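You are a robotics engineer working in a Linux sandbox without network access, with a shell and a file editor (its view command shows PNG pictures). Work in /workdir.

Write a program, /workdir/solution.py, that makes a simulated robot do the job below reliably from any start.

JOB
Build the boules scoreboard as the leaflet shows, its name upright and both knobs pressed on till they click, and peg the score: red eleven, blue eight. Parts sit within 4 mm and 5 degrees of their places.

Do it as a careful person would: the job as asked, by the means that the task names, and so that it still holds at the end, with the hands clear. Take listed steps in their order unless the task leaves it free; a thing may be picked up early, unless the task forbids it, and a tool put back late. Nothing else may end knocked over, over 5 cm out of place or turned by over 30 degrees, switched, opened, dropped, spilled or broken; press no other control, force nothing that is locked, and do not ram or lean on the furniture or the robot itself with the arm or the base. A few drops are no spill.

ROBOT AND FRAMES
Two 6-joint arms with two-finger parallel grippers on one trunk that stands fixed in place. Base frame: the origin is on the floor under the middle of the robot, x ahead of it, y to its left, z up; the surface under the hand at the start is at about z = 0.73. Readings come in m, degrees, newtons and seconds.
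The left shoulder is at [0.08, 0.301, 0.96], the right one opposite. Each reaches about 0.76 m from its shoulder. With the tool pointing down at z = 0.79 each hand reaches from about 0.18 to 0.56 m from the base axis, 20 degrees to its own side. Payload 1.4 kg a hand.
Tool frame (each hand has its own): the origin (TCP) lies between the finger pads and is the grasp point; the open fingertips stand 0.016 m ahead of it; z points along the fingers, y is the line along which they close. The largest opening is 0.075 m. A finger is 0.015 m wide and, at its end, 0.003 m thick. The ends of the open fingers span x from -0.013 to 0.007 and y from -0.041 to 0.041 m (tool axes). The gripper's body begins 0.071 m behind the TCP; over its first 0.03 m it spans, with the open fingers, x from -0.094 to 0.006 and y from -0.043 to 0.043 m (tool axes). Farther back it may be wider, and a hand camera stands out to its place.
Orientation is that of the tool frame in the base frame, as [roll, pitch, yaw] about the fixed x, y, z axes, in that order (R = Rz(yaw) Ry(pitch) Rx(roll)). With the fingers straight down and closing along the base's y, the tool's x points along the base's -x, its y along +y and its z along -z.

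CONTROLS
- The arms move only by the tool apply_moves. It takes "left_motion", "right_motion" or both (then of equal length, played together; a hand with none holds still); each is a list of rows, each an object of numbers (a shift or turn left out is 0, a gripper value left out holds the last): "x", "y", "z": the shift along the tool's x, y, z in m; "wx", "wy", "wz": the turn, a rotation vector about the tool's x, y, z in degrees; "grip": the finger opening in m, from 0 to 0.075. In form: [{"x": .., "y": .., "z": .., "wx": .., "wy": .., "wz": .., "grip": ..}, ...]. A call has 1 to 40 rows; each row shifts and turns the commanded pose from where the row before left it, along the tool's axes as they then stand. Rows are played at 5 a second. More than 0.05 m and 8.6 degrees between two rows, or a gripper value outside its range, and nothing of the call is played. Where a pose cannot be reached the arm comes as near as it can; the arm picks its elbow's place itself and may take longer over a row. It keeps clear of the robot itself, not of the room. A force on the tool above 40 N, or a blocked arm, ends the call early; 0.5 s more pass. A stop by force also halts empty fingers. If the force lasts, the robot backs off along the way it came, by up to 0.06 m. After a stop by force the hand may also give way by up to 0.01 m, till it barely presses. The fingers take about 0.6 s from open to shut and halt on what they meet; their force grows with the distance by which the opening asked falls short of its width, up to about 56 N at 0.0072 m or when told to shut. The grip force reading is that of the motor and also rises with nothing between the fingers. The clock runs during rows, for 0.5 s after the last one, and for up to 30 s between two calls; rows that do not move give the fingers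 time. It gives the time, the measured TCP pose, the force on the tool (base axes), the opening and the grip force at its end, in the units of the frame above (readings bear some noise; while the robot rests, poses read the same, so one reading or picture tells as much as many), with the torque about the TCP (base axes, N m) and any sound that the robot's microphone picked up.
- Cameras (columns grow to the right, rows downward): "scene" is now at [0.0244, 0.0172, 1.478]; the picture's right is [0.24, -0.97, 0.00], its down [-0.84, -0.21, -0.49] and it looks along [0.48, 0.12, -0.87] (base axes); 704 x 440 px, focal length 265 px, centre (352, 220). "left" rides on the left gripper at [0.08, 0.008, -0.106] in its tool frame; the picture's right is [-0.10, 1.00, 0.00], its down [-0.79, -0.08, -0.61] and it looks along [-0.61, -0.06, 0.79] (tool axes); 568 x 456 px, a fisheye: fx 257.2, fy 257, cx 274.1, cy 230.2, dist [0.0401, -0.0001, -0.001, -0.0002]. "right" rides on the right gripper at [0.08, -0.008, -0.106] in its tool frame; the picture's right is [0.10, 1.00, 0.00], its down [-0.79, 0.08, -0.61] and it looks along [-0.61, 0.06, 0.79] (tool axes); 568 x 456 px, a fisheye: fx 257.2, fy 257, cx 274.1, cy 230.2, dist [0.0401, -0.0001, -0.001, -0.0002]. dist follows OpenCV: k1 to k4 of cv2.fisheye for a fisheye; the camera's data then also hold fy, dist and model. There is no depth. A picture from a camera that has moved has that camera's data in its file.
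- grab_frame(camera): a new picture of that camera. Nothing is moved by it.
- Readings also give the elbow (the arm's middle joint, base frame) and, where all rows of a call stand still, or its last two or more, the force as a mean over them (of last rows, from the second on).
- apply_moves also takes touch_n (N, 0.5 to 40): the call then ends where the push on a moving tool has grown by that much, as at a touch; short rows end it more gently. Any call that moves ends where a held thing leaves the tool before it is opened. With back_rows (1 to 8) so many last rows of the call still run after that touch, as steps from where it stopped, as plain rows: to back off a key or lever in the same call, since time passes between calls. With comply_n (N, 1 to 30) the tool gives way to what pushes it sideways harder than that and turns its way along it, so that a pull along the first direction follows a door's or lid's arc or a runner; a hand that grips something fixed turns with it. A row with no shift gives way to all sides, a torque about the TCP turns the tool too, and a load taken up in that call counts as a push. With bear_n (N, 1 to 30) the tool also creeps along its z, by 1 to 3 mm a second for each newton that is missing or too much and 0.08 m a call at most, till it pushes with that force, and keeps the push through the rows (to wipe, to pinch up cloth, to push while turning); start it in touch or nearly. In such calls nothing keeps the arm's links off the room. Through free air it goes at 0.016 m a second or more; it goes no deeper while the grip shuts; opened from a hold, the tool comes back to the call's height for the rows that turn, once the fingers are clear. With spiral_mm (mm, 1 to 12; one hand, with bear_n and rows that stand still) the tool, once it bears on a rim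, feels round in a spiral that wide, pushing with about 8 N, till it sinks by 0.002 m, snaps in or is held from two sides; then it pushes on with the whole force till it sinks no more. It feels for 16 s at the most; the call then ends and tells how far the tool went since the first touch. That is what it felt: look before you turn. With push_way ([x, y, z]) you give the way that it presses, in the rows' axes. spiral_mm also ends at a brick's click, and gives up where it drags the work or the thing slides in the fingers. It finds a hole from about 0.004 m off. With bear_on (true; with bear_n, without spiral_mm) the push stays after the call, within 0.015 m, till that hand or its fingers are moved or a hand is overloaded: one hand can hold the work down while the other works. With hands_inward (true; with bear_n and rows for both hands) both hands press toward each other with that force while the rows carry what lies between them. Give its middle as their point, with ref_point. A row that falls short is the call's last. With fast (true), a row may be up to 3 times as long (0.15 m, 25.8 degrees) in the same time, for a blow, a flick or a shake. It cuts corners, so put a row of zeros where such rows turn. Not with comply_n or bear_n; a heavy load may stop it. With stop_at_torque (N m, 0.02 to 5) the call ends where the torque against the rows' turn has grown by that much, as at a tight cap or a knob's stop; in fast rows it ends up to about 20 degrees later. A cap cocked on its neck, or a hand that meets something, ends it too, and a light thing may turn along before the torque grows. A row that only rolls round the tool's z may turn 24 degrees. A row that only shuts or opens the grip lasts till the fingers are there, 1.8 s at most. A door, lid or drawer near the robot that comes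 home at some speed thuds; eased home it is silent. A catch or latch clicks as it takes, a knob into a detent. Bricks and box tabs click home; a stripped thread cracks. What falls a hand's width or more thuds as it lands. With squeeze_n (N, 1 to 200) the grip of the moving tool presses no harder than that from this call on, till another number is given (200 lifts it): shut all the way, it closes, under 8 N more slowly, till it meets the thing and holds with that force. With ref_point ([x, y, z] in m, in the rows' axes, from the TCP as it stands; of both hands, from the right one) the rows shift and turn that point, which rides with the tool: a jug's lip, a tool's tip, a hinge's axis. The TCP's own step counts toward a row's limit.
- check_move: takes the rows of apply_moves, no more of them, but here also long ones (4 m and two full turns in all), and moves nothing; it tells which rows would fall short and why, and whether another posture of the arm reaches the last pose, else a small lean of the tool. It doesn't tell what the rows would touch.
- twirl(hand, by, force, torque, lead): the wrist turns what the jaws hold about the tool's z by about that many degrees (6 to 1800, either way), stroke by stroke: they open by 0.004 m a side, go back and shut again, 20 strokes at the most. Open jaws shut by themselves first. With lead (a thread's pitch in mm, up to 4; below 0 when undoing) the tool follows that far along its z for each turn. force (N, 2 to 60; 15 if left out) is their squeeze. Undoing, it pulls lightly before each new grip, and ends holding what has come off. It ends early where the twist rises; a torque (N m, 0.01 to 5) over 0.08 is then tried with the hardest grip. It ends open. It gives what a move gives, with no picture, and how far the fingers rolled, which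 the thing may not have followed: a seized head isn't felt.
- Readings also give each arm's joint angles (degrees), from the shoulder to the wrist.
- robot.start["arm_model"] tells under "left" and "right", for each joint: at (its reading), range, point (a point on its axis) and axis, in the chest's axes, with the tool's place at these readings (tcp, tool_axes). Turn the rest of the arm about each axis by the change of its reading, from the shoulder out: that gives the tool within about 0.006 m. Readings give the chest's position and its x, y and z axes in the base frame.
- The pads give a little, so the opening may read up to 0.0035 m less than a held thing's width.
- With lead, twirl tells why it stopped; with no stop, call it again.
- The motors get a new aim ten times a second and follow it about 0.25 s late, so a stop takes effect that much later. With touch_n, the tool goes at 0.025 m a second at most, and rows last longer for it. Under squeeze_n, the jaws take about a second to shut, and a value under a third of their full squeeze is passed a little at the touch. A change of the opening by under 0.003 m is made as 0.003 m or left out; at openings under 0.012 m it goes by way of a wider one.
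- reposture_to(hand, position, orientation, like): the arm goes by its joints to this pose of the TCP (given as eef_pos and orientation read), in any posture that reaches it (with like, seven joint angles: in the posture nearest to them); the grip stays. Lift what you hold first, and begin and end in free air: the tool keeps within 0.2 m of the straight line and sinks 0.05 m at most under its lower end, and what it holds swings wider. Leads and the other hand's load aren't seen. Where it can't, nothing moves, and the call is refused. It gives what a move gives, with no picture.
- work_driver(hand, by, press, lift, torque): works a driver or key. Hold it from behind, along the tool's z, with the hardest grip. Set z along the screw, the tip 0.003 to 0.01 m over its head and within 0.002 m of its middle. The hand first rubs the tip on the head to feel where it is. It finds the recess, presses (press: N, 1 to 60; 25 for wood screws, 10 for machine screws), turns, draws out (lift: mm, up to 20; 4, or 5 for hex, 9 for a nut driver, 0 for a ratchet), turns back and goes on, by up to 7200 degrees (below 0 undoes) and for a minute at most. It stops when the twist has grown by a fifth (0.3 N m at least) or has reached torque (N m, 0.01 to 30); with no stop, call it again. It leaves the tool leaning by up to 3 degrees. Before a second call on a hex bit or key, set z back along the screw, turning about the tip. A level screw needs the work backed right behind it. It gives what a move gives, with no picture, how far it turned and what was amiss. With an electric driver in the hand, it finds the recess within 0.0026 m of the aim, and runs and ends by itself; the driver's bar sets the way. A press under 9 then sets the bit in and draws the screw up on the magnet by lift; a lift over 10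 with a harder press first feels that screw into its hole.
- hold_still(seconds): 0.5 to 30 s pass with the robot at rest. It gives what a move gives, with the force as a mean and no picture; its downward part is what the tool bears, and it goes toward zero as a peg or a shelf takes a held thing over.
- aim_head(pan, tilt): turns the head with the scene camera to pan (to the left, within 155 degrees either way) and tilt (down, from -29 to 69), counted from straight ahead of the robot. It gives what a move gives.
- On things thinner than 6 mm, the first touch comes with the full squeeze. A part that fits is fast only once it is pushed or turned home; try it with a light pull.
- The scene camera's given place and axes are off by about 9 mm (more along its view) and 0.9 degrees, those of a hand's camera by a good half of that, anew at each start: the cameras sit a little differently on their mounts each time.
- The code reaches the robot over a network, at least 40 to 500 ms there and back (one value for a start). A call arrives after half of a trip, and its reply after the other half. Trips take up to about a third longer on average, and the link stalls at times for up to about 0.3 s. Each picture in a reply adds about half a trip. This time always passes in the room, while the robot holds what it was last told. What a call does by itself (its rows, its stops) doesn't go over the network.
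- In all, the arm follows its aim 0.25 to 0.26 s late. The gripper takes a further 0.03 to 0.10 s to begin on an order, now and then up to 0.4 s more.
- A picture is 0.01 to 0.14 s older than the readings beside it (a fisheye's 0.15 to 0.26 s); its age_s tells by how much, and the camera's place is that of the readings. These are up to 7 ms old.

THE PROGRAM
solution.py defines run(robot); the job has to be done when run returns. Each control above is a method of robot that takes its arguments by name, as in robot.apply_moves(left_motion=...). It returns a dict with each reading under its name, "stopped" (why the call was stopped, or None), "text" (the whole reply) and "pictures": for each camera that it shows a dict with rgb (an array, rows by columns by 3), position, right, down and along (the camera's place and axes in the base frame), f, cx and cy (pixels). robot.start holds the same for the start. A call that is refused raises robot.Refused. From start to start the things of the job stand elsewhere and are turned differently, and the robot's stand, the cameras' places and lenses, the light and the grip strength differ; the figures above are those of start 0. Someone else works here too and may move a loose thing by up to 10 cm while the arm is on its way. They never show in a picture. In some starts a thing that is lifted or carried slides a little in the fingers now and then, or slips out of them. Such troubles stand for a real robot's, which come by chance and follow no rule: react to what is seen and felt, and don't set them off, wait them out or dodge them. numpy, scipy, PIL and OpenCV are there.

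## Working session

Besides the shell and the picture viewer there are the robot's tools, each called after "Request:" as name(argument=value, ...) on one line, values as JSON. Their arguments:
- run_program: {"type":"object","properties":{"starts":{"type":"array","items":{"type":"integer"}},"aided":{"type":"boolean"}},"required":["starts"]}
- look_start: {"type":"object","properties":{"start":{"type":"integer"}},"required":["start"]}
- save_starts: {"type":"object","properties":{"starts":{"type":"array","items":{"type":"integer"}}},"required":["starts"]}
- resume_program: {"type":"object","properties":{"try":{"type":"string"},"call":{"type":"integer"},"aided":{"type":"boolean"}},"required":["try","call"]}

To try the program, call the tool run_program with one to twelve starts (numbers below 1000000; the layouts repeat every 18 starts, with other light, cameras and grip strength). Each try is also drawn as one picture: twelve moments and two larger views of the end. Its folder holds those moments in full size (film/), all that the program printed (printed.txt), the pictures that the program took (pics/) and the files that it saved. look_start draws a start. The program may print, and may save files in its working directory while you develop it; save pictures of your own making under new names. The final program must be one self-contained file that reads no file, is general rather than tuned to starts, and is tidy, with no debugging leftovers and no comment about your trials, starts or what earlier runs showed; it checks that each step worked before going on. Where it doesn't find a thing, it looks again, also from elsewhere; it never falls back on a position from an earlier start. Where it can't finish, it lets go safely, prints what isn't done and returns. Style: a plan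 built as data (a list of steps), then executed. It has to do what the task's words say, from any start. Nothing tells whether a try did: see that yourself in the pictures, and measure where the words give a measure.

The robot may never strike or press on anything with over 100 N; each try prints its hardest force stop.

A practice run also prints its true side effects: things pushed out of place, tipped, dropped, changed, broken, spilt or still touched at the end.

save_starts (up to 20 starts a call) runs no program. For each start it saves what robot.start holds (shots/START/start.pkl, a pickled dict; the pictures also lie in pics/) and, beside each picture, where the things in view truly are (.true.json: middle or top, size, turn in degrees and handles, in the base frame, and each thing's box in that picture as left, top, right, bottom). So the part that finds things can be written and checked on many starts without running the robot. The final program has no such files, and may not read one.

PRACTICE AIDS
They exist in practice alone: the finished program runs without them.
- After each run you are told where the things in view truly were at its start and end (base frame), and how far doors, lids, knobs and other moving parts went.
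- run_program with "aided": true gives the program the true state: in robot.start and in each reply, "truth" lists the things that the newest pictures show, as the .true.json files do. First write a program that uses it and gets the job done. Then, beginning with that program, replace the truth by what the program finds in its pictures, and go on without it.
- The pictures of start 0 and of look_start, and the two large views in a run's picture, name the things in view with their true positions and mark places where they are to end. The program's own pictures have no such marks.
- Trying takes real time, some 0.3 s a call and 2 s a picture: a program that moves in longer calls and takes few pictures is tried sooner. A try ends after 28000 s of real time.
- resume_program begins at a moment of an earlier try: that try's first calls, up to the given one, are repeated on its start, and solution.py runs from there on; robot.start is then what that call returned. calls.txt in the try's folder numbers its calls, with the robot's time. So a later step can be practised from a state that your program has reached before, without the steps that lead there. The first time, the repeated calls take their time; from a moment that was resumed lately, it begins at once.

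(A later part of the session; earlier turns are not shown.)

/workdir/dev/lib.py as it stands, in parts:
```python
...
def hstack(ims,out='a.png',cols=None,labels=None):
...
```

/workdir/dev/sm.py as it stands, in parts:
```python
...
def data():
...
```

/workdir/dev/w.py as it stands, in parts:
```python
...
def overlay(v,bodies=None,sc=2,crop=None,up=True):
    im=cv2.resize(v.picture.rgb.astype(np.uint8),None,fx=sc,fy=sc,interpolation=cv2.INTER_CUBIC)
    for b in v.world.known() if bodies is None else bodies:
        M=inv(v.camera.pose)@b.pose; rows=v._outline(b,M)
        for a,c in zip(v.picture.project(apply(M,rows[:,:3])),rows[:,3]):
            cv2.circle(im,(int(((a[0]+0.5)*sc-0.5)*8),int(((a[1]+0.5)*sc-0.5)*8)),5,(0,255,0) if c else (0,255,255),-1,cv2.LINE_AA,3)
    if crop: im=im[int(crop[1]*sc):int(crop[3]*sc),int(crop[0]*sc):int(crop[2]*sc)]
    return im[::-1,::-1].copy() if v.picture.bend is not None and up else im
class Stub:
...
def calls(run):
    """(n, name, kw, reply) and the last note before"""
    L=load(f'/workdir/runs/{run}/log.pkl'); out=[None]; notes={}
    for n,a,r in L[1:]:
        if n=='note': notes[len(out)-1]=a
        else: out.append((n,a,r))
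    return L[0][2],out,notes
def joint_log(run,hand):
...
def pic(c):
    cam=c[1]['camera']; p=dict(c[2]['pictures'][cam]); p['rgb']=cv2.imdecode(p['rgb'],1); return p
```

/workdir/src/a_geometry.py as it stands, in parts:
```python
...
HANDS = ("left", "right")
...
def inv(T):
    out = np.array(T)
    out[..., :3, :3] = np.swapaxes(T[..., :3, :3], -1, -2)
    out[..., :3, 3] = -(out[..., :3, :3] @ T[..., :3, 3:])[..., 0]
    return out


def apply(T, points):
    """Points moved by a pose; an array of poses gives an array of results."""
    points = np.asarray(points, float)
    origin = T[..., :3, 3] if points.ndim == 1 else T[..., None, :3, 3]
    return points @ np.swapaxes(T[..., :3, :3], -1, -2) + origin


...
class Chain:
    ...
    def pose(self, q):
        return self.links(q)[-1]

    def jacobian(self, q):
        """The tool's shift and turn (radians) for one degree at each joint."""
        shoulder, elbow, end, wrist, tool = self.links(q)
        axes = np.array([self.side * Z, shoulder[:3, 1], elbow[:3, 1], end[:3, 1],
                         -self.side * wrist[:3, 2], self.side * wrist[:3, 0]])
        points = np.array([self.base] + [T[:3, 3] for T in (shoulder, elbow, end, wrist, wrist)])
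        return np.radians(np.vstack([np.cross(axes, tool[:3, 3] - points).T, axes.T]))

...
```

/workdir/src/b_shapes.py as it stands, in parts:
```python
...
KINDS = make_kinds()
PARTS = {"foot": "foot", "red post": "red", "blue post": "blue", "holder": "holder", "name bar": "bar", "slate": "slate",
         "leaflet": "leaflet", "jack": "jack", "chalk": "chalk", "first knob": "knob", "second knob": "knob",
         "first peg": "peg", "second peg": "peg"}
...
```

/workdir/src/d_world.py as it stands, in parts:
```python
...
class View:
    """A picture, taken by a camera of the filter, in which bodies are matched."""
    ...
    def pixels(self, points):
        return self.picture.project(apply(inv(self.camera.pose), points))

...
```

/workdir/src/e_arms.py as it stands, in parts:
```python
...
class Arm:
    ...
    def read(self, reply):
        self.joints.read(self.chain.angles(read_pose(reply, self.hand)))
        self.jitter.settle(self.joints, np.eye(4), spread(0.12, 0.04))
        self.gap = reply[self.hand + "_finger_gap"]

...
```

```bash
cd /workdir; cat src/d_world.py; cat dev/w.py
```

```text
# ---------------------------------------------------------------- the filter

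def spread(mm, degrees, axes=np.eye(4)):
    """A pose's covariance from its spreads along and about some axes."""
    R = np.kron(np.eye(2), axes[:3, :3])
    sigma = np.r_[np.broadcast_to(mm, 3) * MM, np.radians(np.broadcast_to(degrees, 3))]
    return R * sigma ** 2 @ R.T


def adjoint(T):
    A = np.kron(np.eye(2), T[:3, :3])
    A[:3, 3:] = np.cross(T[:3, 3], T[:3, :3].T).T
    return A


class Filter:
    """A Kalman filter on the errors of all its members."""

    def __init__(self):
        self.members, self.P = [], np.zeros((0, 0))

    def enrol(self, member, covariance):
        n = len(self.P)
        self.members.append(member)
        self.P = np.pad(self.P, (0, len(covariance)))
        self.P[n:, n:] = covariance
        return slice(n, len(self.P))

    def fade(self, index, keep, noise):
        self.P[index] *= keep
        self.P[:, index] *= keep
        self.P[index, index] += noise

    def update(self, G, H, b):
        """Takes in the information H and b about G times the errors."""
        PG = self.P @ G.T
        gain = PG @ np.linalg.inv(np.eye(len(H)) + H @ G @ PG)
        self.P -= gain @ H @ PG.T
        self.P = (self.P + self.P.T) / 2
        for member in self.members:
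            member.correct(gain[member.index] @ b)


class Frame:
    """A pose that rides on its parent, known only so well."""

    def __init__(self, kalman, parent=None, rel=np.eye(4), covariance=np.zeros((6, 6))):
        self.kalman, self.parent, self.rel = kalman, parent, rel
        self.index = kalman.enrol(self, covariance)

    @property
    def pose(self):
        return self.parent.pose @ self.rel if self.parent else self.rel

    def jacobian(self):
        J = self.parent.jacobian() if self.parent else np.zeros((6, len(self.kalman.P)))
        J[:, self.index] = adjoint(self.pose)
        return J

    def correct(self, error):
        self.rel = self.rel @ twist(error)

    def settle(self, parent, rel, covariance):
        self.parent, self.rel = parent, rel
        self.kalman.fade(self.index, 0.0, covariance)

    def loosen(self, covariance):
        self.kalman.fade(self.index, 1.0, covariance)


class Joints:
    """Where an arm truly is, given its readings: a shifted base, and joints with offsets, sag, play and drift."""
    OFFSET, SAG, SLUMP = [0.8, 0.7, 0.8, 2.8, 1.6, 2.1], [0, 2, 2, 4, 4, 2], [0, 0, 0, 0.12, 0.15, 0.1]
    PLAY, DRIFT = [0.12, 0.03, 0.03, 0.06, 0.08, 0.1], [0.06, 0.06, 0.06, 0.1, 0.12, 0.1]

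    def __init__(self, kalman, chain, q):
        self.kalman, self.chain = kalman, chain
        sigma = np.r_[[0.005] * 3, self.OFFSET, self.SAG, self.SLUMP, self.PLAY, self.DRIFT]
        # The readings are nearly right about the fingertips' place, so the base's shift undoes most of the offsets there.
        tie = np.eye(len(sigma))
        tie[:3, 4:8] = -chain.jacobian(q)[:3, 1:5]
        self.index = kalman.enrol(self, tie * sigma ** 2 @ tie.T)
        self.values, self.way, self.q = np.zeros(len(sigma)), np.zeros(6), q
        self.read(q)

    def _terms(self, q):
        J = self.chain.jacobian(q)
        weight = self.chain.pose(q)[:3, :3] @ (-0.035, 0, -0.1)
        lever = -np.degrees(J[2] + np.cross(J[3:].T, weight)[:, 2])
        return np.hstack([np.diag(v) for v in (np.ones(6), lever, np.tanh(lever / 0.01), -self.way, np.ones(6))])

    def read(self, q):
        keep = math.exp(-norm(q - self.q) / 40)
        self.values[-6:] *= keep
        self.kalman.fade(slice(self.index.stop - 6, self.index.stop), keep, (1 - keep ** 2) * np.diag(self.DRIFT) ** 2)
        self.way = np.clip(self.way + (q - self.q) / 0.15, -1, 1)
        self.q, self.terms = q, self._terms(q)
        self.correct(0.0)

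    def correct(self, error):
        self.values = self.values + error
        self.true = self.q + self.terms @ self.values[3:]
        self.pose = move(self.values[:3]) @ self.chain.pose(self.true)

    def jacobian(self):
        J = np.zeros((6, len(self.kalman.P)))
        J[:, self.index] = np.hstack([np.eye(6, 3), adjoint(move(self.pose[:3, 3])) @ self.chain.jacobian(self.true) @ self.terms])
        return J

    def reading_for(self, true):
        return true - self._terms(true) @ self.values[3:]


class Body(Frame):
    """A thing with a shape; known tells whether its pose can be trusted."""

    def __init__(self, kalman, name, kind):
        super().__init__(kalman)
        self.name, self.kind, self.shape = name, kind, kind.shape
        self.known, self.fits = False, []

    @property
    def centre(self):
        return apply(self.pose, self.shape.middle)

    def rides_on(self, other):
        return self is other or (isinstance(self.parent, Body) and self.parent.rides_on(other))


GOOD = 0.4


@dataclass
class Fit:
    """How a body's edges matched a picture: its shift from the guess, and the information about that."""
    shift: np.ndarray
    H: np.ndarray
    b: np.ndarray
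    quality: float
    length: float
    surprise: float

    @property
    def merit(self):
        """Above 0 where the picture speaks for the body being there."""
        return (self.quality - GOOD) * math.sqrt(min(self.length, 400))


class View:
    """A picture, taken by a camera of the filter, in which bodies are matched."""

    def __init__(self, world, camera, data):
        self.world, self.camera, self.picture = world, camera, Picture(data)
        x, y = grid(np.arange(0.25, 0.65, 0.01), np.arange(-0.4, 0.7, 0.01))
        table = np.c_[x, y, np.full(len(x), TABLE)]
        table = table[self.sees(table)]
        if len(table) > 150:
            self.picture.balance(self.pixels(table))
            world.whites[camera] = self.picture.white
        self.picture.white = world.whites.get(camera, self.picture.white)

    def pixels(self, points):
        return self.picture.project(apply(inv(self.camera.pose), points))

    def sees(self, points, but=()):
        seen = self.picture.shows(self.pixels(points))
        seen[seen] = ~self.world.hides(self.camera.pose[:3, 3], points[seen], but)
        return seen

    def _outline(self, body, M):
        """The rows of a body's outline that show when its pose in the camera is M."""
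        eye = inv(M)[:3, 3]
        rows = body.shape.outline(eye)
        rows = rows[~body.shape.hides(eye, rows[:, :3], -0.0006)]
        if not body.shape.solids:
            return rows[self.picture.shows(self.picture.project(apply(M, rows[:, :3])))]
        return rows[self.sees(apply(self.camera.pose @ M, rows[:, :3]), [body])]

    def _edges(self, rows, M):
        """Pixels, normals, pixel lengths and the pixels' Jacobians by the body's pose."""
        points = rows[:, :3]
        pixels = self.picture.project(apply(M, points))
        slope = np.stack([self.picture.project(apply(M, points + 1e-5 * axis)) - pixels for axis in np.eye(3)], -1) / 1e-5
        along, out = (slope @ rows[:, 5:8, None])[..., 0], (slope @ rows[:, 8:11, None])[..., 0]
        normals = unit(along)[:, ::-1] * (-1, 1)
        normals *= np.where((normals * out).sum(1) < 0, -1, 1)[:, None]
        return pixels, normals, norm(along, axis=1) * rows[:, 4], np.concatenate([slope, np.cross(points[:, None], slope)], -1)

    def _seek(self, rows, M, S):
        """The shift, within the covariance S, at which an outline best fits the blurred picture."""
        rows = rows[::1 + len(rows) // 110]
        pixels, normals, lengths, J = self._edges(rows, M)
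        values, vectors = np.linalg.eigh(S)
        root = vectors * np.sqrt(np.maximum(values, 0))
        _, sways, ways = np.linalg.svd((J @ root).reshape(-1, 6) / math.sqrt(len(rows)), full_matrices=False)
        root, weights = root @ ways.T, np.minimum(lengths, 6)
        if sways[0] < 1.0:
            return np.zeros(6)
        size = norm(pixels.std(0))
        blurs = [b for b in (6.0, 3.0, 1.5) if b < min(sways[0], size / 2)] + [1.0]
        random = np.random.default_rng(0)
        z = random.normal(size=(int(np.clip(40 * np.maximum(sways / blurs[0], 1).prod(), 400, 6000)), 6)) * 1.4 * np.minimum(sways, 1)
        for blur in blurs:
            for _ in range(2):
                moved = pixels + (z @ (J @ root).reshape(-1, 6).T).reshape(len(z), -1, 2)
                score = self.picture.evidence(moved, normals, rows[:, 3].astype(int), blur) @ weights / weights.sum()
                best = z[np.argsort(0.005 * (z * z).sum(1) - score)[:30]]
                z = np.vstack([best, np.repeat(best, 15, 0) + random.normal(size=(450, 6)) * np.minimum(0.6 * blur / sways, 0.4)])
        return root @ best[0]

    def match(self, body, pose, S):
        """Fits a body, guessed at a pose with the covariance S against the camera, to the picture's edges."""
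        guess = inv(self.camera.pose) @ pose
        rows = self._outline(body, guess)
        if len(rows) < 10:
            return None
        x = self._seek(rows, guess, S)
        for reach, widths in ((4, (1.6, 1.2, 0.9)), (2.5, (0.9, 0.7, 0.6)), (2, (0.6, 0.5))):
            M = guess @ twist(x)
            rows = rows if reach < 2.5 else self._outline(body, M)
            if len(rows) < 10:
                return None
            pixels, normals, lengths, J = self._edges(rows, M)
            A = (normals[:, None] @ J)[:, 0]
            scale = norm(A[:, :3], axis=1) * MM
            offsets, strengths = self.picture.peaks(pixels, normals, rows[:, 3].astype(int), reach)
            offsets, lengths = offsets + (A @ x)[:, None], np.minimum(lengths, 4)
            for width in widths:
                near = strengths * np.exp(-0.5 * ((offsets - (A @ x)[:, None]) / np.hypot(width, 0.25 * scale)[:, None]) ** 2)
                found = near.sum(1)
                weights = lengths / 4 * found / (found + 0.3)
                weights *= min(1.0, 20 / max(weights.sum(), 1e-6)) / ((0.6 * width) ** 2 + (0.2 * scale) ** 2)
                H, b = A.T @ (A * weights[:, None]), A.T @ (weights * (near * offsets).sum(1) / (found + 1e-9))
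                pull = np.linalg.solve(np.eye(6) + H @ S, b)
                x = S @ pull
        lengths = lengths * (rows[:, 3] > 0)
        return Fit(x, H, b, float(near.max(1) @ lengths / (lengths.sum() + 5)), float(lengths.sum()), float(pull @ x))

    def coupling(self, body):
        """How the filter's errors shift a body against the camera."""
        return adjoint(inv(body.pose)) @ (body.jacobian() - self.camera.jacobian())

    def fit(self, body, extra=0.0):
        G = self.coupling(body)
        return self.match(body, body.pose, G @ self.world.kalman.P @ G.T + extra)
import os
os.environ['OMP_NUM_THREADS']=os.environ['OPENBLAS_NUM_THREADS']='1'
from lib import *
cv2.setNumThreads(1)
for f in sorted(glob.glob('/workdir/src/[a-z]_*.py')): exec(compile(open(f).read(),f,'exec'))
def lying(x,y,yaw,z,c,cx=0): return shift(x,y,z)@turn(Z,yaw)@turn(X,-90)@shift(x=-cx,z=-c)
def place(t):
    n=t['name']; x,y,z=t['centre']; yaw=t['yaw']
    if n=='red score post': return 'red',lying(x,y,yaw,.739,.0885,.003)
    if n=='blue score post': return 'blue',lying(x,y,yaw,.739,.0885,-.003)
    if n=='score peg': return 'peg',lying(x,y,yaw,.737,-.001)
    if 'leaflet' in n: return 'leaflet',shift(x,y,.73)@turn(Z,yaw)@shift(y=-.096)
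    k={'scoreboard foot':'foot','name bar':'bar','ball knob':'knob','slate holder':'holder','slate':'slate','chalk stick':'chalk','jack ball':'jack'}.get(n)
    return k,shift(x,y,t['foot_top_z'][0]+.015*(k=='jack'))@turn(Z,yaw)
def overlay(v,bodies=None,sc=2,crop=None,up=True):
    im=cv2.resize(v.picture.rgb.astype(np.uint8),None,fx=sc,fy=sc,interpolation=cv2.INTER_CUBIC)
    for b in v.world.known() if bodies is None else bodies:
        M=inv(v.camera.pose)@b.pose; rows=v._outline(b,M)
        for a,c in zip(v.picture.project(apply(M,rows[:,:3])),rows[:,3]):
            cv2.circle(im,(int(((a[0]+0.5)*sc-0.5)*8),int(((a[1]+0.5)*sc-0.5)*8)),5,(0,255,0) if c else (0,255,255),-1,cv2.LINE_AA,3)
    if crop: im=im[int(crop[1]*sc):int(crop[3]*sc),int(crop[0]*sc):int(crop[2]*sc)]
    return im[::-1,::-1].copy() if v.picture.bend is not None and up else im
class Stub:
    def __init__(s,start): s.start=start
def truth_world(i):
    start,P,T=survey(i); w=World(Stub(start)); free=dict(w.things)
    for t in sorted(T,key=lambda t:t['name']!='slate holder'):
        k,p=place(t); n=[n for n in free if PARTS[n]==k][0]; b=free.pop(n)
        if b.parent is None: w.lay(b,p,spread((1,1,.1),(.05,.05,.7)))
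        b.known=True
    return w,P,T
def replay(i,hook):
    w,P,T=truth_world(i)
    for cam,p,r in P:
        for a in w.arms: a.read(r)
        v=View(w,w.cameras[cam],p); w.track(v); hook(w,cam,v)
    return w
def rect(v,T,xr,yr,res,step=0.02):
    xs=np.arange(xr[0],xr[1],res); ys=np.arange(yr[1],yr[0],-res)
    G=np.stack(list(np.meshgrid(xs,ys))+[np.zeros((len(ys),len(xs)))],-1)
    im=Image.fromarray(cv2.remap(v.picture.rgb,v.pixels(apply(T,G.reshape(-1,3))).reshape(len(ys),-1,2).astype(np.float32),None,cv2.INTER_CUBIC).clip(0,255).astype(np.uint8)); d=ImageDraw.Draw(im)
    for x in np.arange(np.ceil(xr[0]/step),xr[1]/step)*step:
        u=(x-xr[0])/res; d.text((u+1,0),'%d'%round(x*1000),fill=(255,0,255))
        for y in np.arange(np.ceil(yr[0]/step),yr[1]/step)*step:
            t=(yr[1]-y)/res; d.line([u-2,t,u+2,t],fill=(0,255,0)); d.line([u,t-2,u,t+2],fill=(0,255,0))
    for y in np.arange(np.ceil(yr[0]/step),yr[1]/step)*step: d.text((0,(yr[1]-y)/res-5),'%d'%round(y*1000),fill=(255,0,255))
    return im
def ideal(i):
    w,P,T=truth_world(i)
    for arm in w.arms: arm.joints.values[:]=0; arm.tool.rel=np.eye(4); arm.joints.correct(0)
    for n in IN_HOLDER: w.things[n].known=True
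    return w
def calls(run):
    """(n, name, kw, reply) and the last note before"""
    L=load(f'/workdir/runs/{run}/log.pkl'); out=[None]; notes={}
    for n,a,r in L[1:]:
        if n=='note': notes[len(out)-1]=a
        else: out.append((n,a,r))
    return L[0][2],out,notes
def joint_log(run,hand):
    st,C,_=calls(run); ch=Chain(st,hand); cmd=read_pose(st,hand); out={}
    for k,c in enumerate(C):
        if c is None or c[0] not in('apply_moves','hold_still') or 'refused' in c[2]: continue
        rows=c[1].get(hand+'_motion',[]); path=[]
        for row in rows:
            v=[row.get(n,0) for n in ('x','y','z','wx','wy','wz')]; cmd=cmd@twist(np.r_[v[:3],np.radians(v[3:])]); path.append(ch.angles(cmd))
        if c[2]['stopped'] and rows: cmd=read_pose(c[2],hand)
        out[k]=dict(order=ch.angles(cmd),q=ch.angles(read_pose(c[2],hand)),rows=len(rows),path=path,t=c[2]['clock'],F=np.r_[c[2][hand+'_force'],c[2][hand+'_moment']],ja=c[2][hand+'_joint angles'])
    return ch,out
def pic(c):
    cam=c[1]['camera']; p=dict(c[2]['pictures'][cam]); p['rgb']=cv2.imdecode(p['rgb'],1); return p
```

```bash
cd /workdir; ls runs | tail -8; ls runs/009_start12; grep -n "bring slate" runs/009_start12/trace.txt runs/009_start6/trace.txt; cat dev/lib.py | head -40
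```

```text
007_start17
008_start1
008_start2
008_start3
009_start12
009_start6
010_start12
010_start6
calls.txt
film
film.png
log.pkl
pics
printed.txt
solution.py
trace.txt
runs/009_start12/trace.txt:202: 181  351  349  bring slate
runs/009_start6/trace.txt:218: 188  399  394  bring slate
import pickle, glob, sys, json, time
import numpy as np, cv2
from PIL import Image, ImageDraw
np.set_printoptions(precision=4,suppress=True,linewidth=200)
def load(path):
    out=[]
    with open(path,'rb') as h:
        while True:
            try: out.append(pickle.load(h))
            except Exception: break
    return out
def survey(i):
    L=load(f'/workdir/survey/{i}/log.pkl'); out=[]; last=L[0][2]; truth={}
    for n,a,r in L:
        if r and 'left_eef_pos' in r: last=r
        if n=='grab_frame': out.append((a['camera'],r['pictures'][a['camera']],last))
        if r and r.get('truth'):
            th=r['truth']['things'] if isinstance(r['truth'],dict) else r['truth']
            for t in th: truth[(t['name'],tuple(t['centre']))]=t
    return L[0][2],out,list(truth.values())
def hstack(ims,out='a.png',cols=None,labels=None):
    cols=cols or len(ims)
    ims=[Image.fromarray(np.ascontiguousarray(i)) if isinstance(i,np.ndarray) else i for i in ims]
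    w=max(i.width for i in ims);h=max(i.height for i in ims)
    W=Image.new('RGB',(w*cols,h*((len(ims)+cols-1)//cols)))
    for k,i in enumerate(ims):
        W.paste(i,(w*(k%cols),h*(k//cols)))
        if labels: ImageDraw.Draw(W).text((w*(k%cols)+2,h*(k//cols)+2),str(labels[k]),fill=(255,0,255))
    W.save('/workdir/pics/'+out)
```

```bash
cd /workdir; awk '/bring slate/{f=1} f' runs/009_start12/trace.txt | grep -v 'joints allow' | sed -E 's/^ *([0-9]+) +[0-9]+ +[0-9]+ /\1/; s/\[ +/[/g; s/([0-9.]) +/\1 /g; s/ +\]/]/g' | cut -c1-260 | head -50
```

```text
181 bring slate
181 take slate left grip [10. 0. 148.] z[0.77 0. -0.64]
182 fingers 22.0 -> 22.4 force 0
185 look left hold 87 slat 93 jack 50 chal 48 fkno 70 speg 52
189 settle 4 miss [-0.59 -0.58 -0.35] deg 0.26
191 look left hold 89 slat 92 jack 54 chal 53 fkno 74 speg 60
197 settle 6 miss [0.96 -0.72 1.62] deg 0.09
200 settle 2 miss [-0.67 0.43 -0.04] deg 0.28
201 fingers 0.0 -> 5.9 force 33
204 look left hold 57 slat 83 jack 9 chal 77 fkno 68 
204 insert left slate  0.02
206 observe right   
211 look left,right foot 57 rpos 53 bpos 62/46 hold 90 nbar 71 slat 84/84 leaf 45/66 jack 58 chal 77 fkno 76 skno 56 speg 54 slate off [-3.82 0.34 180.96] rot [-0.01 1.03 0.24]
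217 settle 6 miss [0.12 1.54 0.42] deg 0.43
220 look left,right foot 57 rpos 56 bpos 59/47 hold 90 nbar 68 slat 87/85 leaf 48/62 jack 66 chal 47 fkno 69 skno 64 speg 50 slate off [-1.67 1.32 173.48] rot [0.23 0.24 0.34]
226 settle 6 miss [-0.33 -0.08 -0.84] deg 0.11
229 look left,right foot 58 rpos 58 bpos 74/9 hold 90 nbar 69 slat 89/89 leaf 49/66 jack 57 chal 80 fkno 71 skno 57 speg 57 slate off [0.11 -0.37 170.38] rot [0.13 2.49 0.51]
235 settle 6 miss [2.55 0.42 0.07] deg 0.35
235 enter left slate   0.02
236 glide miss [-1.7 -0.48 -1.06] deg 0.31 lead [-0.09 -0.45 -1.51 -0.5 -0.96 -0.54]
239 look left,right foot 57 rpos 58 bpos 69/5 hold 91 nbar 73 slat 88/86 leaf 51/68 jack 60 chal 81 fkno 74 skno 58 speg 52 slate off [-1. -0.39 160.19] rot [-0.01 0.07 -0.65]
241 ! glide Trouble('stopped in row 23 (left hand): the arm was blocked; the commanded pose is now the measured one')
241 ! enter Trouble('stopped in row 23 (left hand): the arm was blocked; the commanded pose is now the measured one')
241 ! insert Trouble('stopped in row 23 (left hand): the arm was blocked; the commanded pose is now the measured one')
241 ! bring Trouble('stopped in row 23 (left hand): the arm was blocked; the commanded pose is now the measured one')
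241 Traceback (most recent call last):
  File "solution.py", line 1816, in run
    experiment(LOG)
    ~~~~~~~~~~^^^^^
  File "solution.py", line 1824, in experiment
    job.bring(n)
    ~~~~~~~~~^^^
  File "solution.py", line 1766, in g
    r = f(self, *a, **k)
  File "solution.py", line 1699, in bring
    return self.insert(leg.arm, name, goal.twins[leg.choice], goal.slides[leg.choice])
           ~~~~~~~~~~~^^^^^^^^^^^^^^^^^^^^^^^^^^^^^^^^^^^^^^^^^^^^^^^^^^^^^^^^^^^^^^^^
  File "solution.py", line 1766, in g
    r = f(self, *a, **k)
  File "solution.py", line 1677, in insert
    self.enter(arm, name, aim, way, slide)
    ~~~~~~~~~~^^^^^^^^^^^^^^^^^^^^^^^^^^^^
  File "solution.py", line 1766, in g
    r = f(self, *a, **k)
  File "solution.py", line 1685, in enter
    self.glide(arm, aim(slide - 0.002), 0.1, free=False)
    ~~~~~~~~~~^^^^^^^^^^^^^^^^^^^^^^^^^^^^^^^^^^^^^^^^^^
  File "solution.py", line 1766, in g
    r = f(self, *a, **k)
  File "solution.py", line 1291, in glide
```

```bash
cd /workdir/dev; cat > t.py <<'E'
from w import *
st,C,N=calls('009_start12')
ims=[];lab=[]
for k in (228,229,238,239):
    ims.append(pic(C[k])['rgb'][::-1,::-1]); lab.append(k)
hstack(ims,cols=2,labels=lab)
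E
python t.py; ls ../runs/009_start12/film
```

```text
00_0s.png
01_18s.png
02_42s.png
03_99s.png
04_122s.png
05_146s.png
06_183s.png
07_214s.png
08_262s.png
09_333s.png
10_398s.png
11_465s.png
```

View /workdir/pics/a.png

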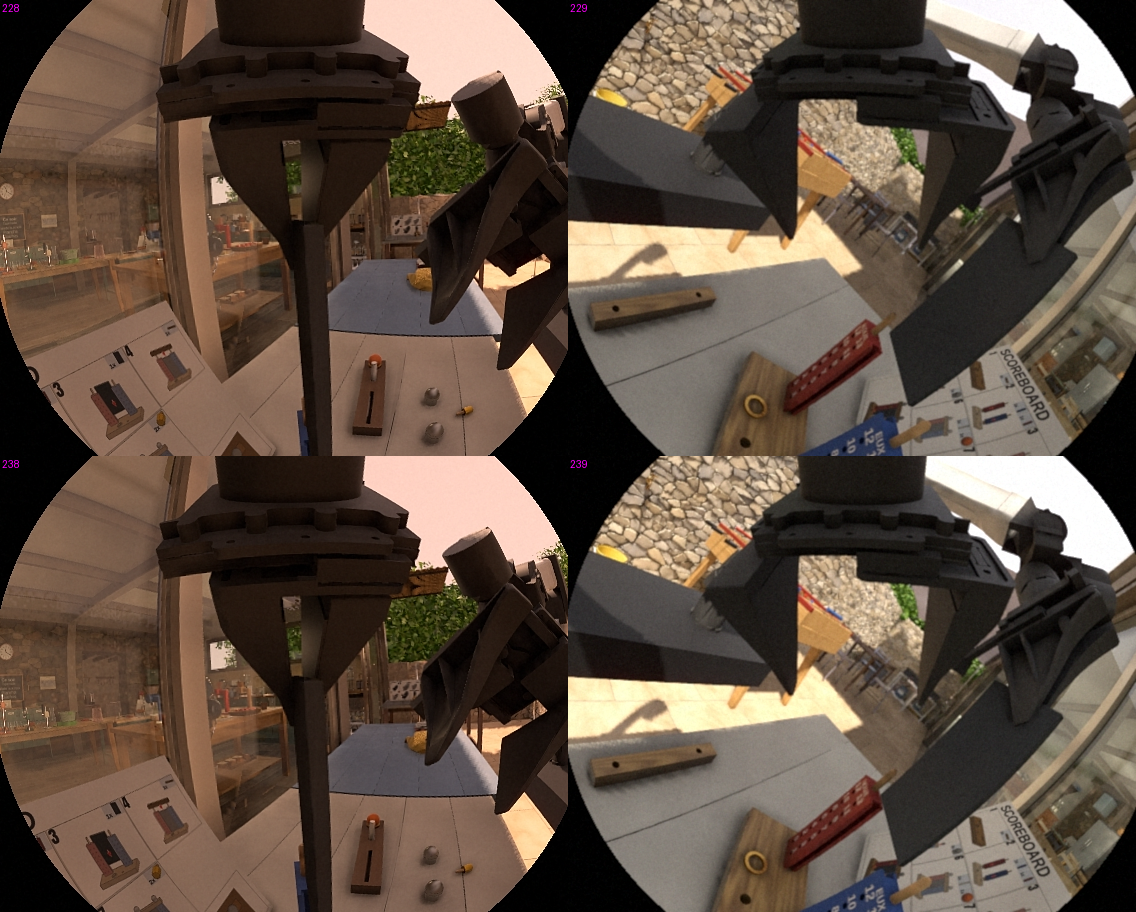

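View /workdir/runs/009_start12/film.png

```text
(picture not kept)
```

```bash
cd /workdir/dev; cat >> w.py <<'E'
def restore(run,k,cache={}):
    """world as after the look that ended with call k; views of that look"""
    if run not in cache: cache[run]=calls(run)
    st,C,N=cache[run]
    k=min(j for j in N if j>=k and N[j][0]=='look'); _,cams,S=N[k]
    class W0(World):
        def track(s,v): pass
    w=W0(Stub(st)); del W0.track
    last=[c[2] for c in C[1:k+1] if 'left_eef_pos' in c[2]][-1]
    for a in w.arms:
        a.read(last); a.joints.true=S['q'][a.hand]; a.tool.parent=None; a.tool.rel=S['tools'][a.hand]
    for n,c in w.cameras.items(): c.parent=None; c.rel=S['cameras'][n]
    for n,b in w.things.items(): b.parent=None; b.rel,b.known=S['things'][n][:2]
    return w,[View(w,w.cameras[c[1]['camera']],pic(c)) for c in C[k-len(cams)+1:k+1]]
def zoom(v,point,half=60,sc=4,lines=True,bodies=None):
    c=v.pixels(np.array([point]))[0]; H,W=v.picture.rgb.shape[:2]
    x=int(np.clip(c[0],half,W-half)); y=int(np.clip(c[1],half,H-half))
    return overlay(v,bodies if lines else [],sc,(x-half,y-half,x+half,y+half))
E
cat > t.py <<'E'
from w import *
ims=[]
for k in (229,239):
    w,V=restore('009_start12',k)
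    p=(apply(w.things['red post'].pose,(0,0,.165))+apply(w.things['blue post'].pose,(0,0,.165)))/2
    ims+=[zoom(V[1],p,90,3,False),zoom(V[1],p,90,3)]
hstack(ims,cols=2)
E
python t.py
```

```text
(no output)
```

View /workdir/pics/a.png

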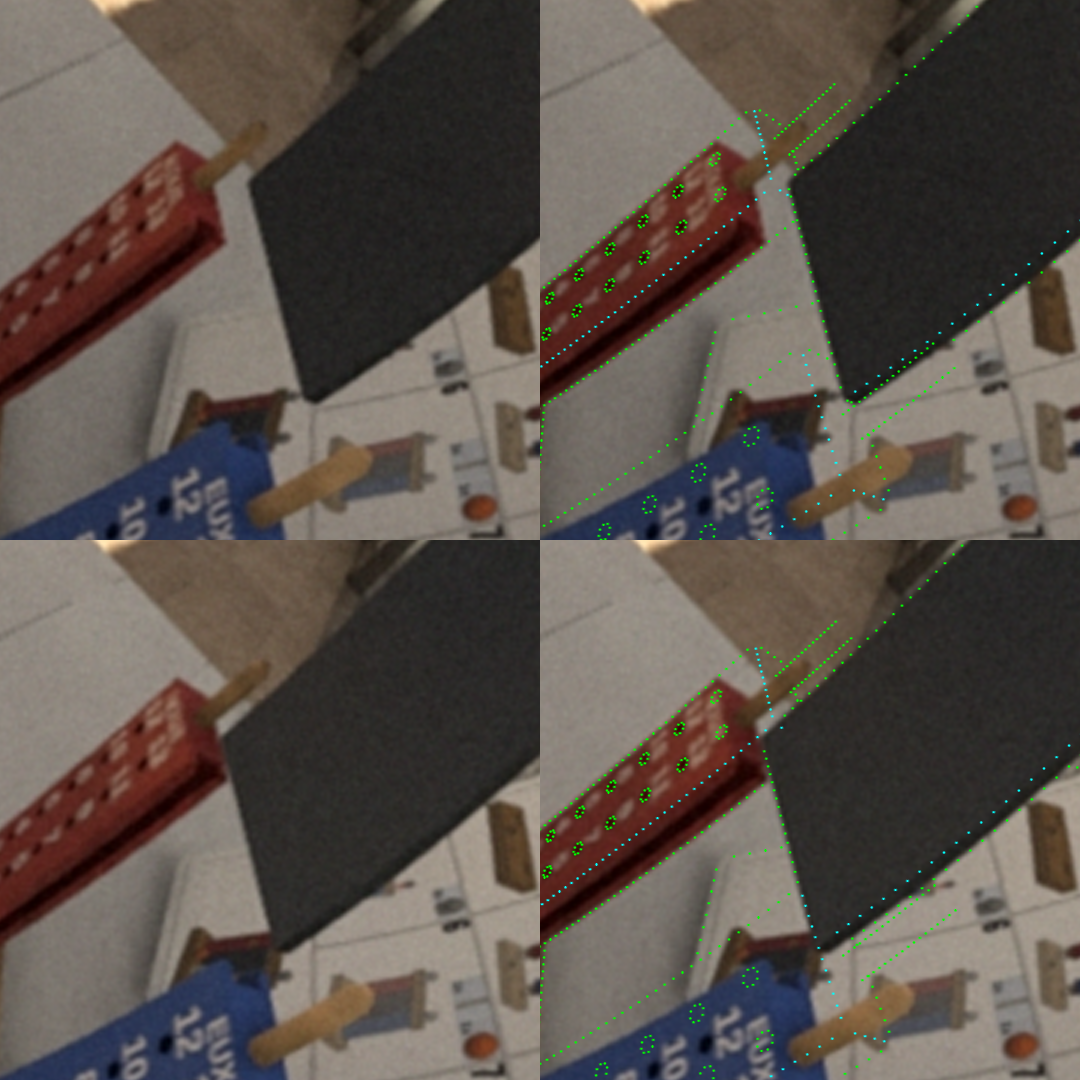

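```bash
cd /workdir/dev; cat > t.py <<'E'
from w import *
K=np.array([1.4,1.4,1.4,.175,.175,.175])
FR=np.array([0.2,0.3,0.3,0.45,0.3,0.33])
for run in ('009_start12','009_start6'):
    st,C,N=calls(run); ks=sorted(N)
    for hand in HANDS:
        ch,L=joint_log(run,hand); data={}
        prev=None
        for k,r in L.items():
            if r['rows']>=4 and prev is not None:
                j=[x for x in ks if x>k]
                if j:
                    S=N[j[0]][2]; held=[n for n,t in S['things'].items() if t[2]=='hand']
                    gap=C[k][2][hand+'_finger_gap']; f=C[k][2][hand+'_gripper_force']
                    name=held[0] if held and f>20 else 'none'
                    d=r['path'][-1]-r['path'][-3]; big=np.abs(r['q']-prev['q'])>2
                    J=np.degrees(ch.jacobian(r['q'])); T=ch.pose(r['q'])
                    rel=inv(S['tools'][hand])@S['things'][name][0] if name!='none' else np.eye(4)
                    c=T[:3,:3]@apply(rel,KINDS[PARTS[name]].shape.middle) if name!='none' else np.zeros(3)
                    a=J.T@np.r_[Z,np.cross(c,Z)]/K
                    for i in range(6):
                        if big[i] and abs(d[i])>0.02: data.setdefault(name,[]).append((i,a[i],np.sign(d[i]),(r['order']-r['q'])[i]))
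            prev=r
        for name,D in data.items():
            D=np.array(D); 
            if name=='none':
                print(run,hand,'none',[('%.2f %.2f sd%.2f'%(*np.linalg.lstsq(np.c_[np.ones((D[:,0]==i).sum()),D[D[:,0]==i,2]],D[D[:,0]==i,3],rcond=None)[0],np.std(D[D[:,0]==i,3]*D[D[:,0]==i,2]))) for i in range(6)])
                continue
            y=D[:,3]-D[:,2]*FR[D[:,0].astype(int)]; out=[]
            for m in (D[:,0]<3,D[:,0]>=3): out.append((D[m,1]@y[m])/(D[m,1]@D[m,1]))
            print(run,hand,name,len(D),np.round(out,2))
E
python t.py
```

```text
009_start12 left none ['0.00 0.17 sd0.16', '-0.08 0.66 sd0.39', '-0.38 0.28 sd0.45', '0.30 0.16 sd0.59', '0.19 0.42 sd0.74', '-0.13 0.21 sd0.18']
009_start12 left foot 7 [4.67 4.99]
009_start12 left red post 14 [ 0.22 -0.1 ]
009_start12 left blue post 15 [0.8  1.23]
009_start12 left slate 17 [2.29 2.12]
009_start12 right none ['0.18 0.07 sd0.22', '0.13 0.47 sd0.46', '-0.08 0.43 sd0.32', '-0.05 0.24 sd0.33', '0.05 0.38 sd0.17', '0.08 0.36 sd0.25']
009_start6 left none ['-0.04 -0.02 sd0.33', '0.11 0.43 sd0.47', '-0.30 0.34 sd0.48', '0.05 0.24 sd0.44', '-0.04 0.31 sd0.35', '-0.11 0.53 sd0.41']
009_start6 left foot 10 [5.26 4.52]
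009_start6 left red post 16 [-0.1  0.2]
009_start6 left blue post 10 [-0.01  1.14]
009_start6 right none ['-0.03 0.12 sd0.23', '0.13 0.45 sd0.32', '-0.10 0.39 sd0.36', '-0.04 0.28 sd0.28', '-0.10 0.24 sd0.17', '-0.18 0.26 sd0.23']
009_start6 right slate 14 [-2.57 -3.72]
009_start6 right name bar 2 [2.44 2.41]
```

```bash
cd /workdir; cat dev/fake.py; cat src/c_picture.py
```

```text
"""A kinematic stand-in: perfect arms, no pictures. Tests the planning."""
from w import *
import traceback
class FakeRobot:
    class Refused(Exception): pass
    def __init__(s,start):
        s.start=start; s.cmd={h:read_pose(start,h) for h in HANDS}; s.gap={h:OPEN for h in HANDS}; s.width=0; s.t=0
    def reply(s):
        r={'stopped':None,'text':'','clock':s.t}
        for h in HANDS:
            r[h+'_eef_pos']=s.cmd[h][:3,3]; r[h+'_orientation']=Rotation.from_matrix(s.cmd[h][:3,:3]).as_euler('xyz',degrees=True); r[h+'_finger_gap']=s.gap[h]; r[h+'_gripper_force']=0; r[h+'_force']=np.zeros(3)
        return r
    def apply_moves(s,**k):
        for h in HANDS:
            for row in k.get(h+'_motion',[]):
                v=[row.get(n,0) for n in ('x','y','z','wx','wy','wz')]
                assert norm(v[:3])<=0.05 and norm(v[3:])<=8.6, v
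                s.cmd[h]=s.cmd[h]@twist(np.r_[v[:3],np.radians(v[3:])]); s.t+=0.2
                if 'grip' in row: s.gap[h]=row['grip'] or s.width
        s.t+=0.5
        return s.reply()
    def hold_still(s,seconds): s.t+=seconds; return s.reply()
def fake_job(i,jog=None):
    w=ideal(i); r=FakeRobot(w.robot.start); w.robot=r; Arm.FRICTION=np.zeros(6)
    job=Job.__new__(Job); Mover.__init__(job,w); job.things=w.things; job.table=None; job.log=[]; job.__dict__.update(getattr(Job,'FRESH',{}))
    for a in w.arms: a.leads[:]=0; a.read(r.reply())
    if not w.things['leaflet'].known: w.things['leaflet'].rel=shift(0.7,0.25,.73)@turn(Z,-90)@shift(y=-.096); w.things['leaflet'].known=True
    def look(*c): r.t+=1; job.looks+=len(c); return []
    job.looks=0; job.look=look
    take=job.take
    def take2(body,leg): r.width=leg.grip.width; job.log.append(body.name[0]+body.name.split()[-1][:2]+':'+leg.arm.hand[0]); return take(body,leg)
    job.take=take2
    return job
def site(job,i):
    f='/tmp/site%d.pkl'%i
    if os.path.exists(f) and not os.environ.get('SITE'): job.table.site=pickle.load(open(f,'rb'))
    else: job.table.choose_site(); pickle.dump(job.table.site,open(f,'wb'))
    job.random=job.table.random=np.random.default_rng(2)
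_route=Space.route
def route(s,a,b,r):
    try: return _route(s,a,b,r)
    except NoWay:
        E=np.array([a,b]); print('noway',s.arm.hand,E.round(),s.arm.pose(E)[:,:3,3],'gaps',s.gaps(E),'free',s.freedom(E),flush=True); globals().update(NW=(s,a,b)); raise
Space.route=route
def go(i):
    job=fake_job(i); w=job.world; t0=time.time(); out=''
    try:
        for a in w.arms:
            job.follow(a,np.linspace(a.q,a.polar(-a.chain.side*heading(a.tool.pose[:3,3]-a.chain.base),0.2,0.99,10),20)); job.park(a)
        job.table=Table(w,job.random); site(job,i); S=job.table.site; out+='(%.2f %.2f) %.0f %.0fs '%(*S[:2,3],heading(S[:3,0]),time.time()-t0)
        job.clear_site()
        for n in SEATS: job.bring(n)
    except Trouble as e: out+=' FAIL %r in %s '%(e,[f.name for f in traceback.extract_tb(e.__traceback__)][1:])
    return '%d: %s n=%d %s | robot %.0fs pics %d cpu %.0fs'%(i,out,len(job.log),' '.join(job.log),w.robot.t,job.looks,time.time()-t0)
if __name__=='__main__':
    from multiprocessing import Pool
    for o in Pool(2).imap(go,[int(a) for a in sys.argv[1:]] or range(18)): print(o,flush=True)


# ---------------------------------------------------------------- pictures

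# A stuff's colour against the table's: hue and its spread in degrees, least and usual saturation.
COLOURS = {"wood": (39, 12, 0.1, 0.32), "red": (2, 11, 0.25, 0.6), "blue": (-141, 20, 0.2, 0.5),
           "yellow": (53, 7, 0.35, 0.7), "orange": (27, 6, 0.5, 0.8), "brown": (27, 14, 0.06, 0.2)}
SHADES = {"hole": -2.5, "dark": -2.5, "steel": -3.0, "white": 5.0}


def ramp(value, low, high):
    return np.clip((value - low) / (high - low), 0, 1)


def sample(image, pixels):
    pixels = np.ascontiguousarray(pixels, np.float32)
    return cv2.remap(image, pixels, None, cv2.INTER_LINEAR, borderMode=cv2.BORDER_REPLICATE)


class Picture:
    """One picture with its lens, and maps of how much each pixel looks like each stuff."""

    def __init__(self, data):
        self.rgb = np.asarray(data["rgb"], np.float32)[..., :3]
        self.size = np.array(self.rgb.shape[1::-1])
        self.f = np.array([data["f"], data.get("fy", data["f"])], float)
        self.centre = np.array([data["cx"], data["cy"]], float)
        self.bend = np.r_[data["dist"][::-1], 1.0] if data.get("model") == "fisheye" else None
        self.given = frame([data["right"], data["down"], data["along"]], data["position"])
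        self.tone = np.log(cv2.GaussianBlur(self.rgb, (0, 0), 0.6) + 12)
        self.white = np.zeros(3, np.float32)
        self.maps = {}

    def project(self, points):
        r = np.maximum(np.hypot(points[..., 0], points[..., 1]), 1e-9)
        t = np.minimum(np.arctan2(r, points[..., 2]), 1.5)
        out = np.tan(t) if self.bend is None else t * np.polyval(self.bend, t * t)
        return points[..., :2] * (out / r)[..., None] * self.f + self.centre

    def shows(self, pixels):
        inside = ((pixels > 3) & (pixels < self.size - 4)).all(-1)
        return inside if self.bend is None else inside & (norm(pixels - self.centre, axis=-1) < 275)

    def balance(self, table_pixels):
        """Takes the table's colour for grey."""
        self.white = np.median(sample(self.tone, table_pixels[None])[0], axis=0)

    def likeness(self, cue):
        if cue not in self.maps:
            tone = self.tone - self.white
            a, b = tone[..., 0] - (tone[..., 1] + tone[..., 2]) / 2, (tone[..., 1] - tone[..., 2]) * math.sqrt(0.75)
            if cue in COLOURS:
                hue, spread, least, usual = COLOURS[cue]
                off = wrap(np.degrees(np.arctan2(b, a)) - hue)
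                like = ramp(np.hypot(a, b), least, usual) * ramp(np.abs(off), 2 * spread, spread)
            elif cue == "plain":
                like = ramp(np.hypot(a, b), 0.25, 0.12) * ramp(tone.max(-1), -1.3, -0.9)
            else:
                like = SHADES[cue] * (tone.min(-1) if cue == "white" else tone.max(-1))
            self.maps[cue] = like.astype(np.float32)
        return self.maps[cue]

    def _slopes(self, cue, blur):
        """Steps across a blurred map; without a cue, the tensor of the colours' steps."""
        if (cue, blur) not in self.maps:
            image = cv2.GaussianBlur(self.likeness(cue) if cue else self.tone, (0, 0), blur) * (blur / 3)
            x, y = cv2.Sobel(image, -1, 1, 0), cv2.Sobel(image, -1, 0, 1)
            self.maps[cue, blur] = np.dstack([x, y] if cue else [(x * x).mean(-1), (x * y).mean(-1), (y * y).mean(-1)])
        return self.maps[cue, blur]

    def evidence(self, pixels, normals, cues, blur):
        """How well blurred edges fit each of many outlines, point by point."""
        nx, ny = normals.T.astype(np.float32)
        xx, xy, yy = np.moveaxis(sample(self._slopes(None, blur), pixels), -1, 0)
        across = np.maximum(xx * nx * nx + 2 * xy * nx * ny + yy * ny * ny, 0)
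        score = 0.4 * np.tanh((np.sqrt(across) - np.sqrt(np.maximum(xx + yy - across, 0))) / 0.25)
        for cue in set(cues) - {0}:
            k = cues == cue
            step = sample(self._slopes(CUES[cue], blur), pixels[:, k])
            score[:, k] += 0.6 * np.tanh(-(step[..., 0] * nx[k] + step[..., 1] * ny[k]) / 0.7)
        return score

    def peaks(self, pixels, normals, cues, reach):
        """Edges near points, along their normals: offsets in pixels, and weights that are 0 where there is none."""
        s = span(reach + 2, 0.5)
        along = normals[:, ::-1] * (-1, 1)
        line = pixels[:, None] + s[:, None] * normals[:, None]
        profile = sum(cv2.remap(self.rgb, (line + a * along[:, None]).astype(np.float32), None, cv2.INTER_CUBIC,
                                borderMode=cv2.BORDER_REPLICATE) for a in (-1.2, 0, 1.2)) / 3
        slope = norm(profile[:, 5:-3] - profile[:, 3:-5], axis=-1)
        a, b, c = slope[:, :-2], slope[:, 1:-1], slope[:, 2:]
        offsets = s[5:-5] + 0.25 * (a - c) / np.minimum(a - 2 * b + c, -1e-6)
        tone = np.log(np.maximum(profile, 0) + 12)
        weights = ((b > a) & (b >= c)) * ramp(norm(tone[:, 7:-3] - tone[:, 3:-7], axis=-1), 0.05, 0.25)
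        for cue in set(cues) - {0}:
            k = cues == cue
            like = sample(self.likeness(CUES[cue]), line[k])
            step = like[:, 1:-9] - like[:, 9:-1]
            weights[k] *= np.clip(1.5 * step + (0.1 if CUES[cue] == "hole" else 0.4), 0.25 * (CUES[cue] != "hole"), 1)
        return np.where(weights > 0, offsets, 0), weights
```

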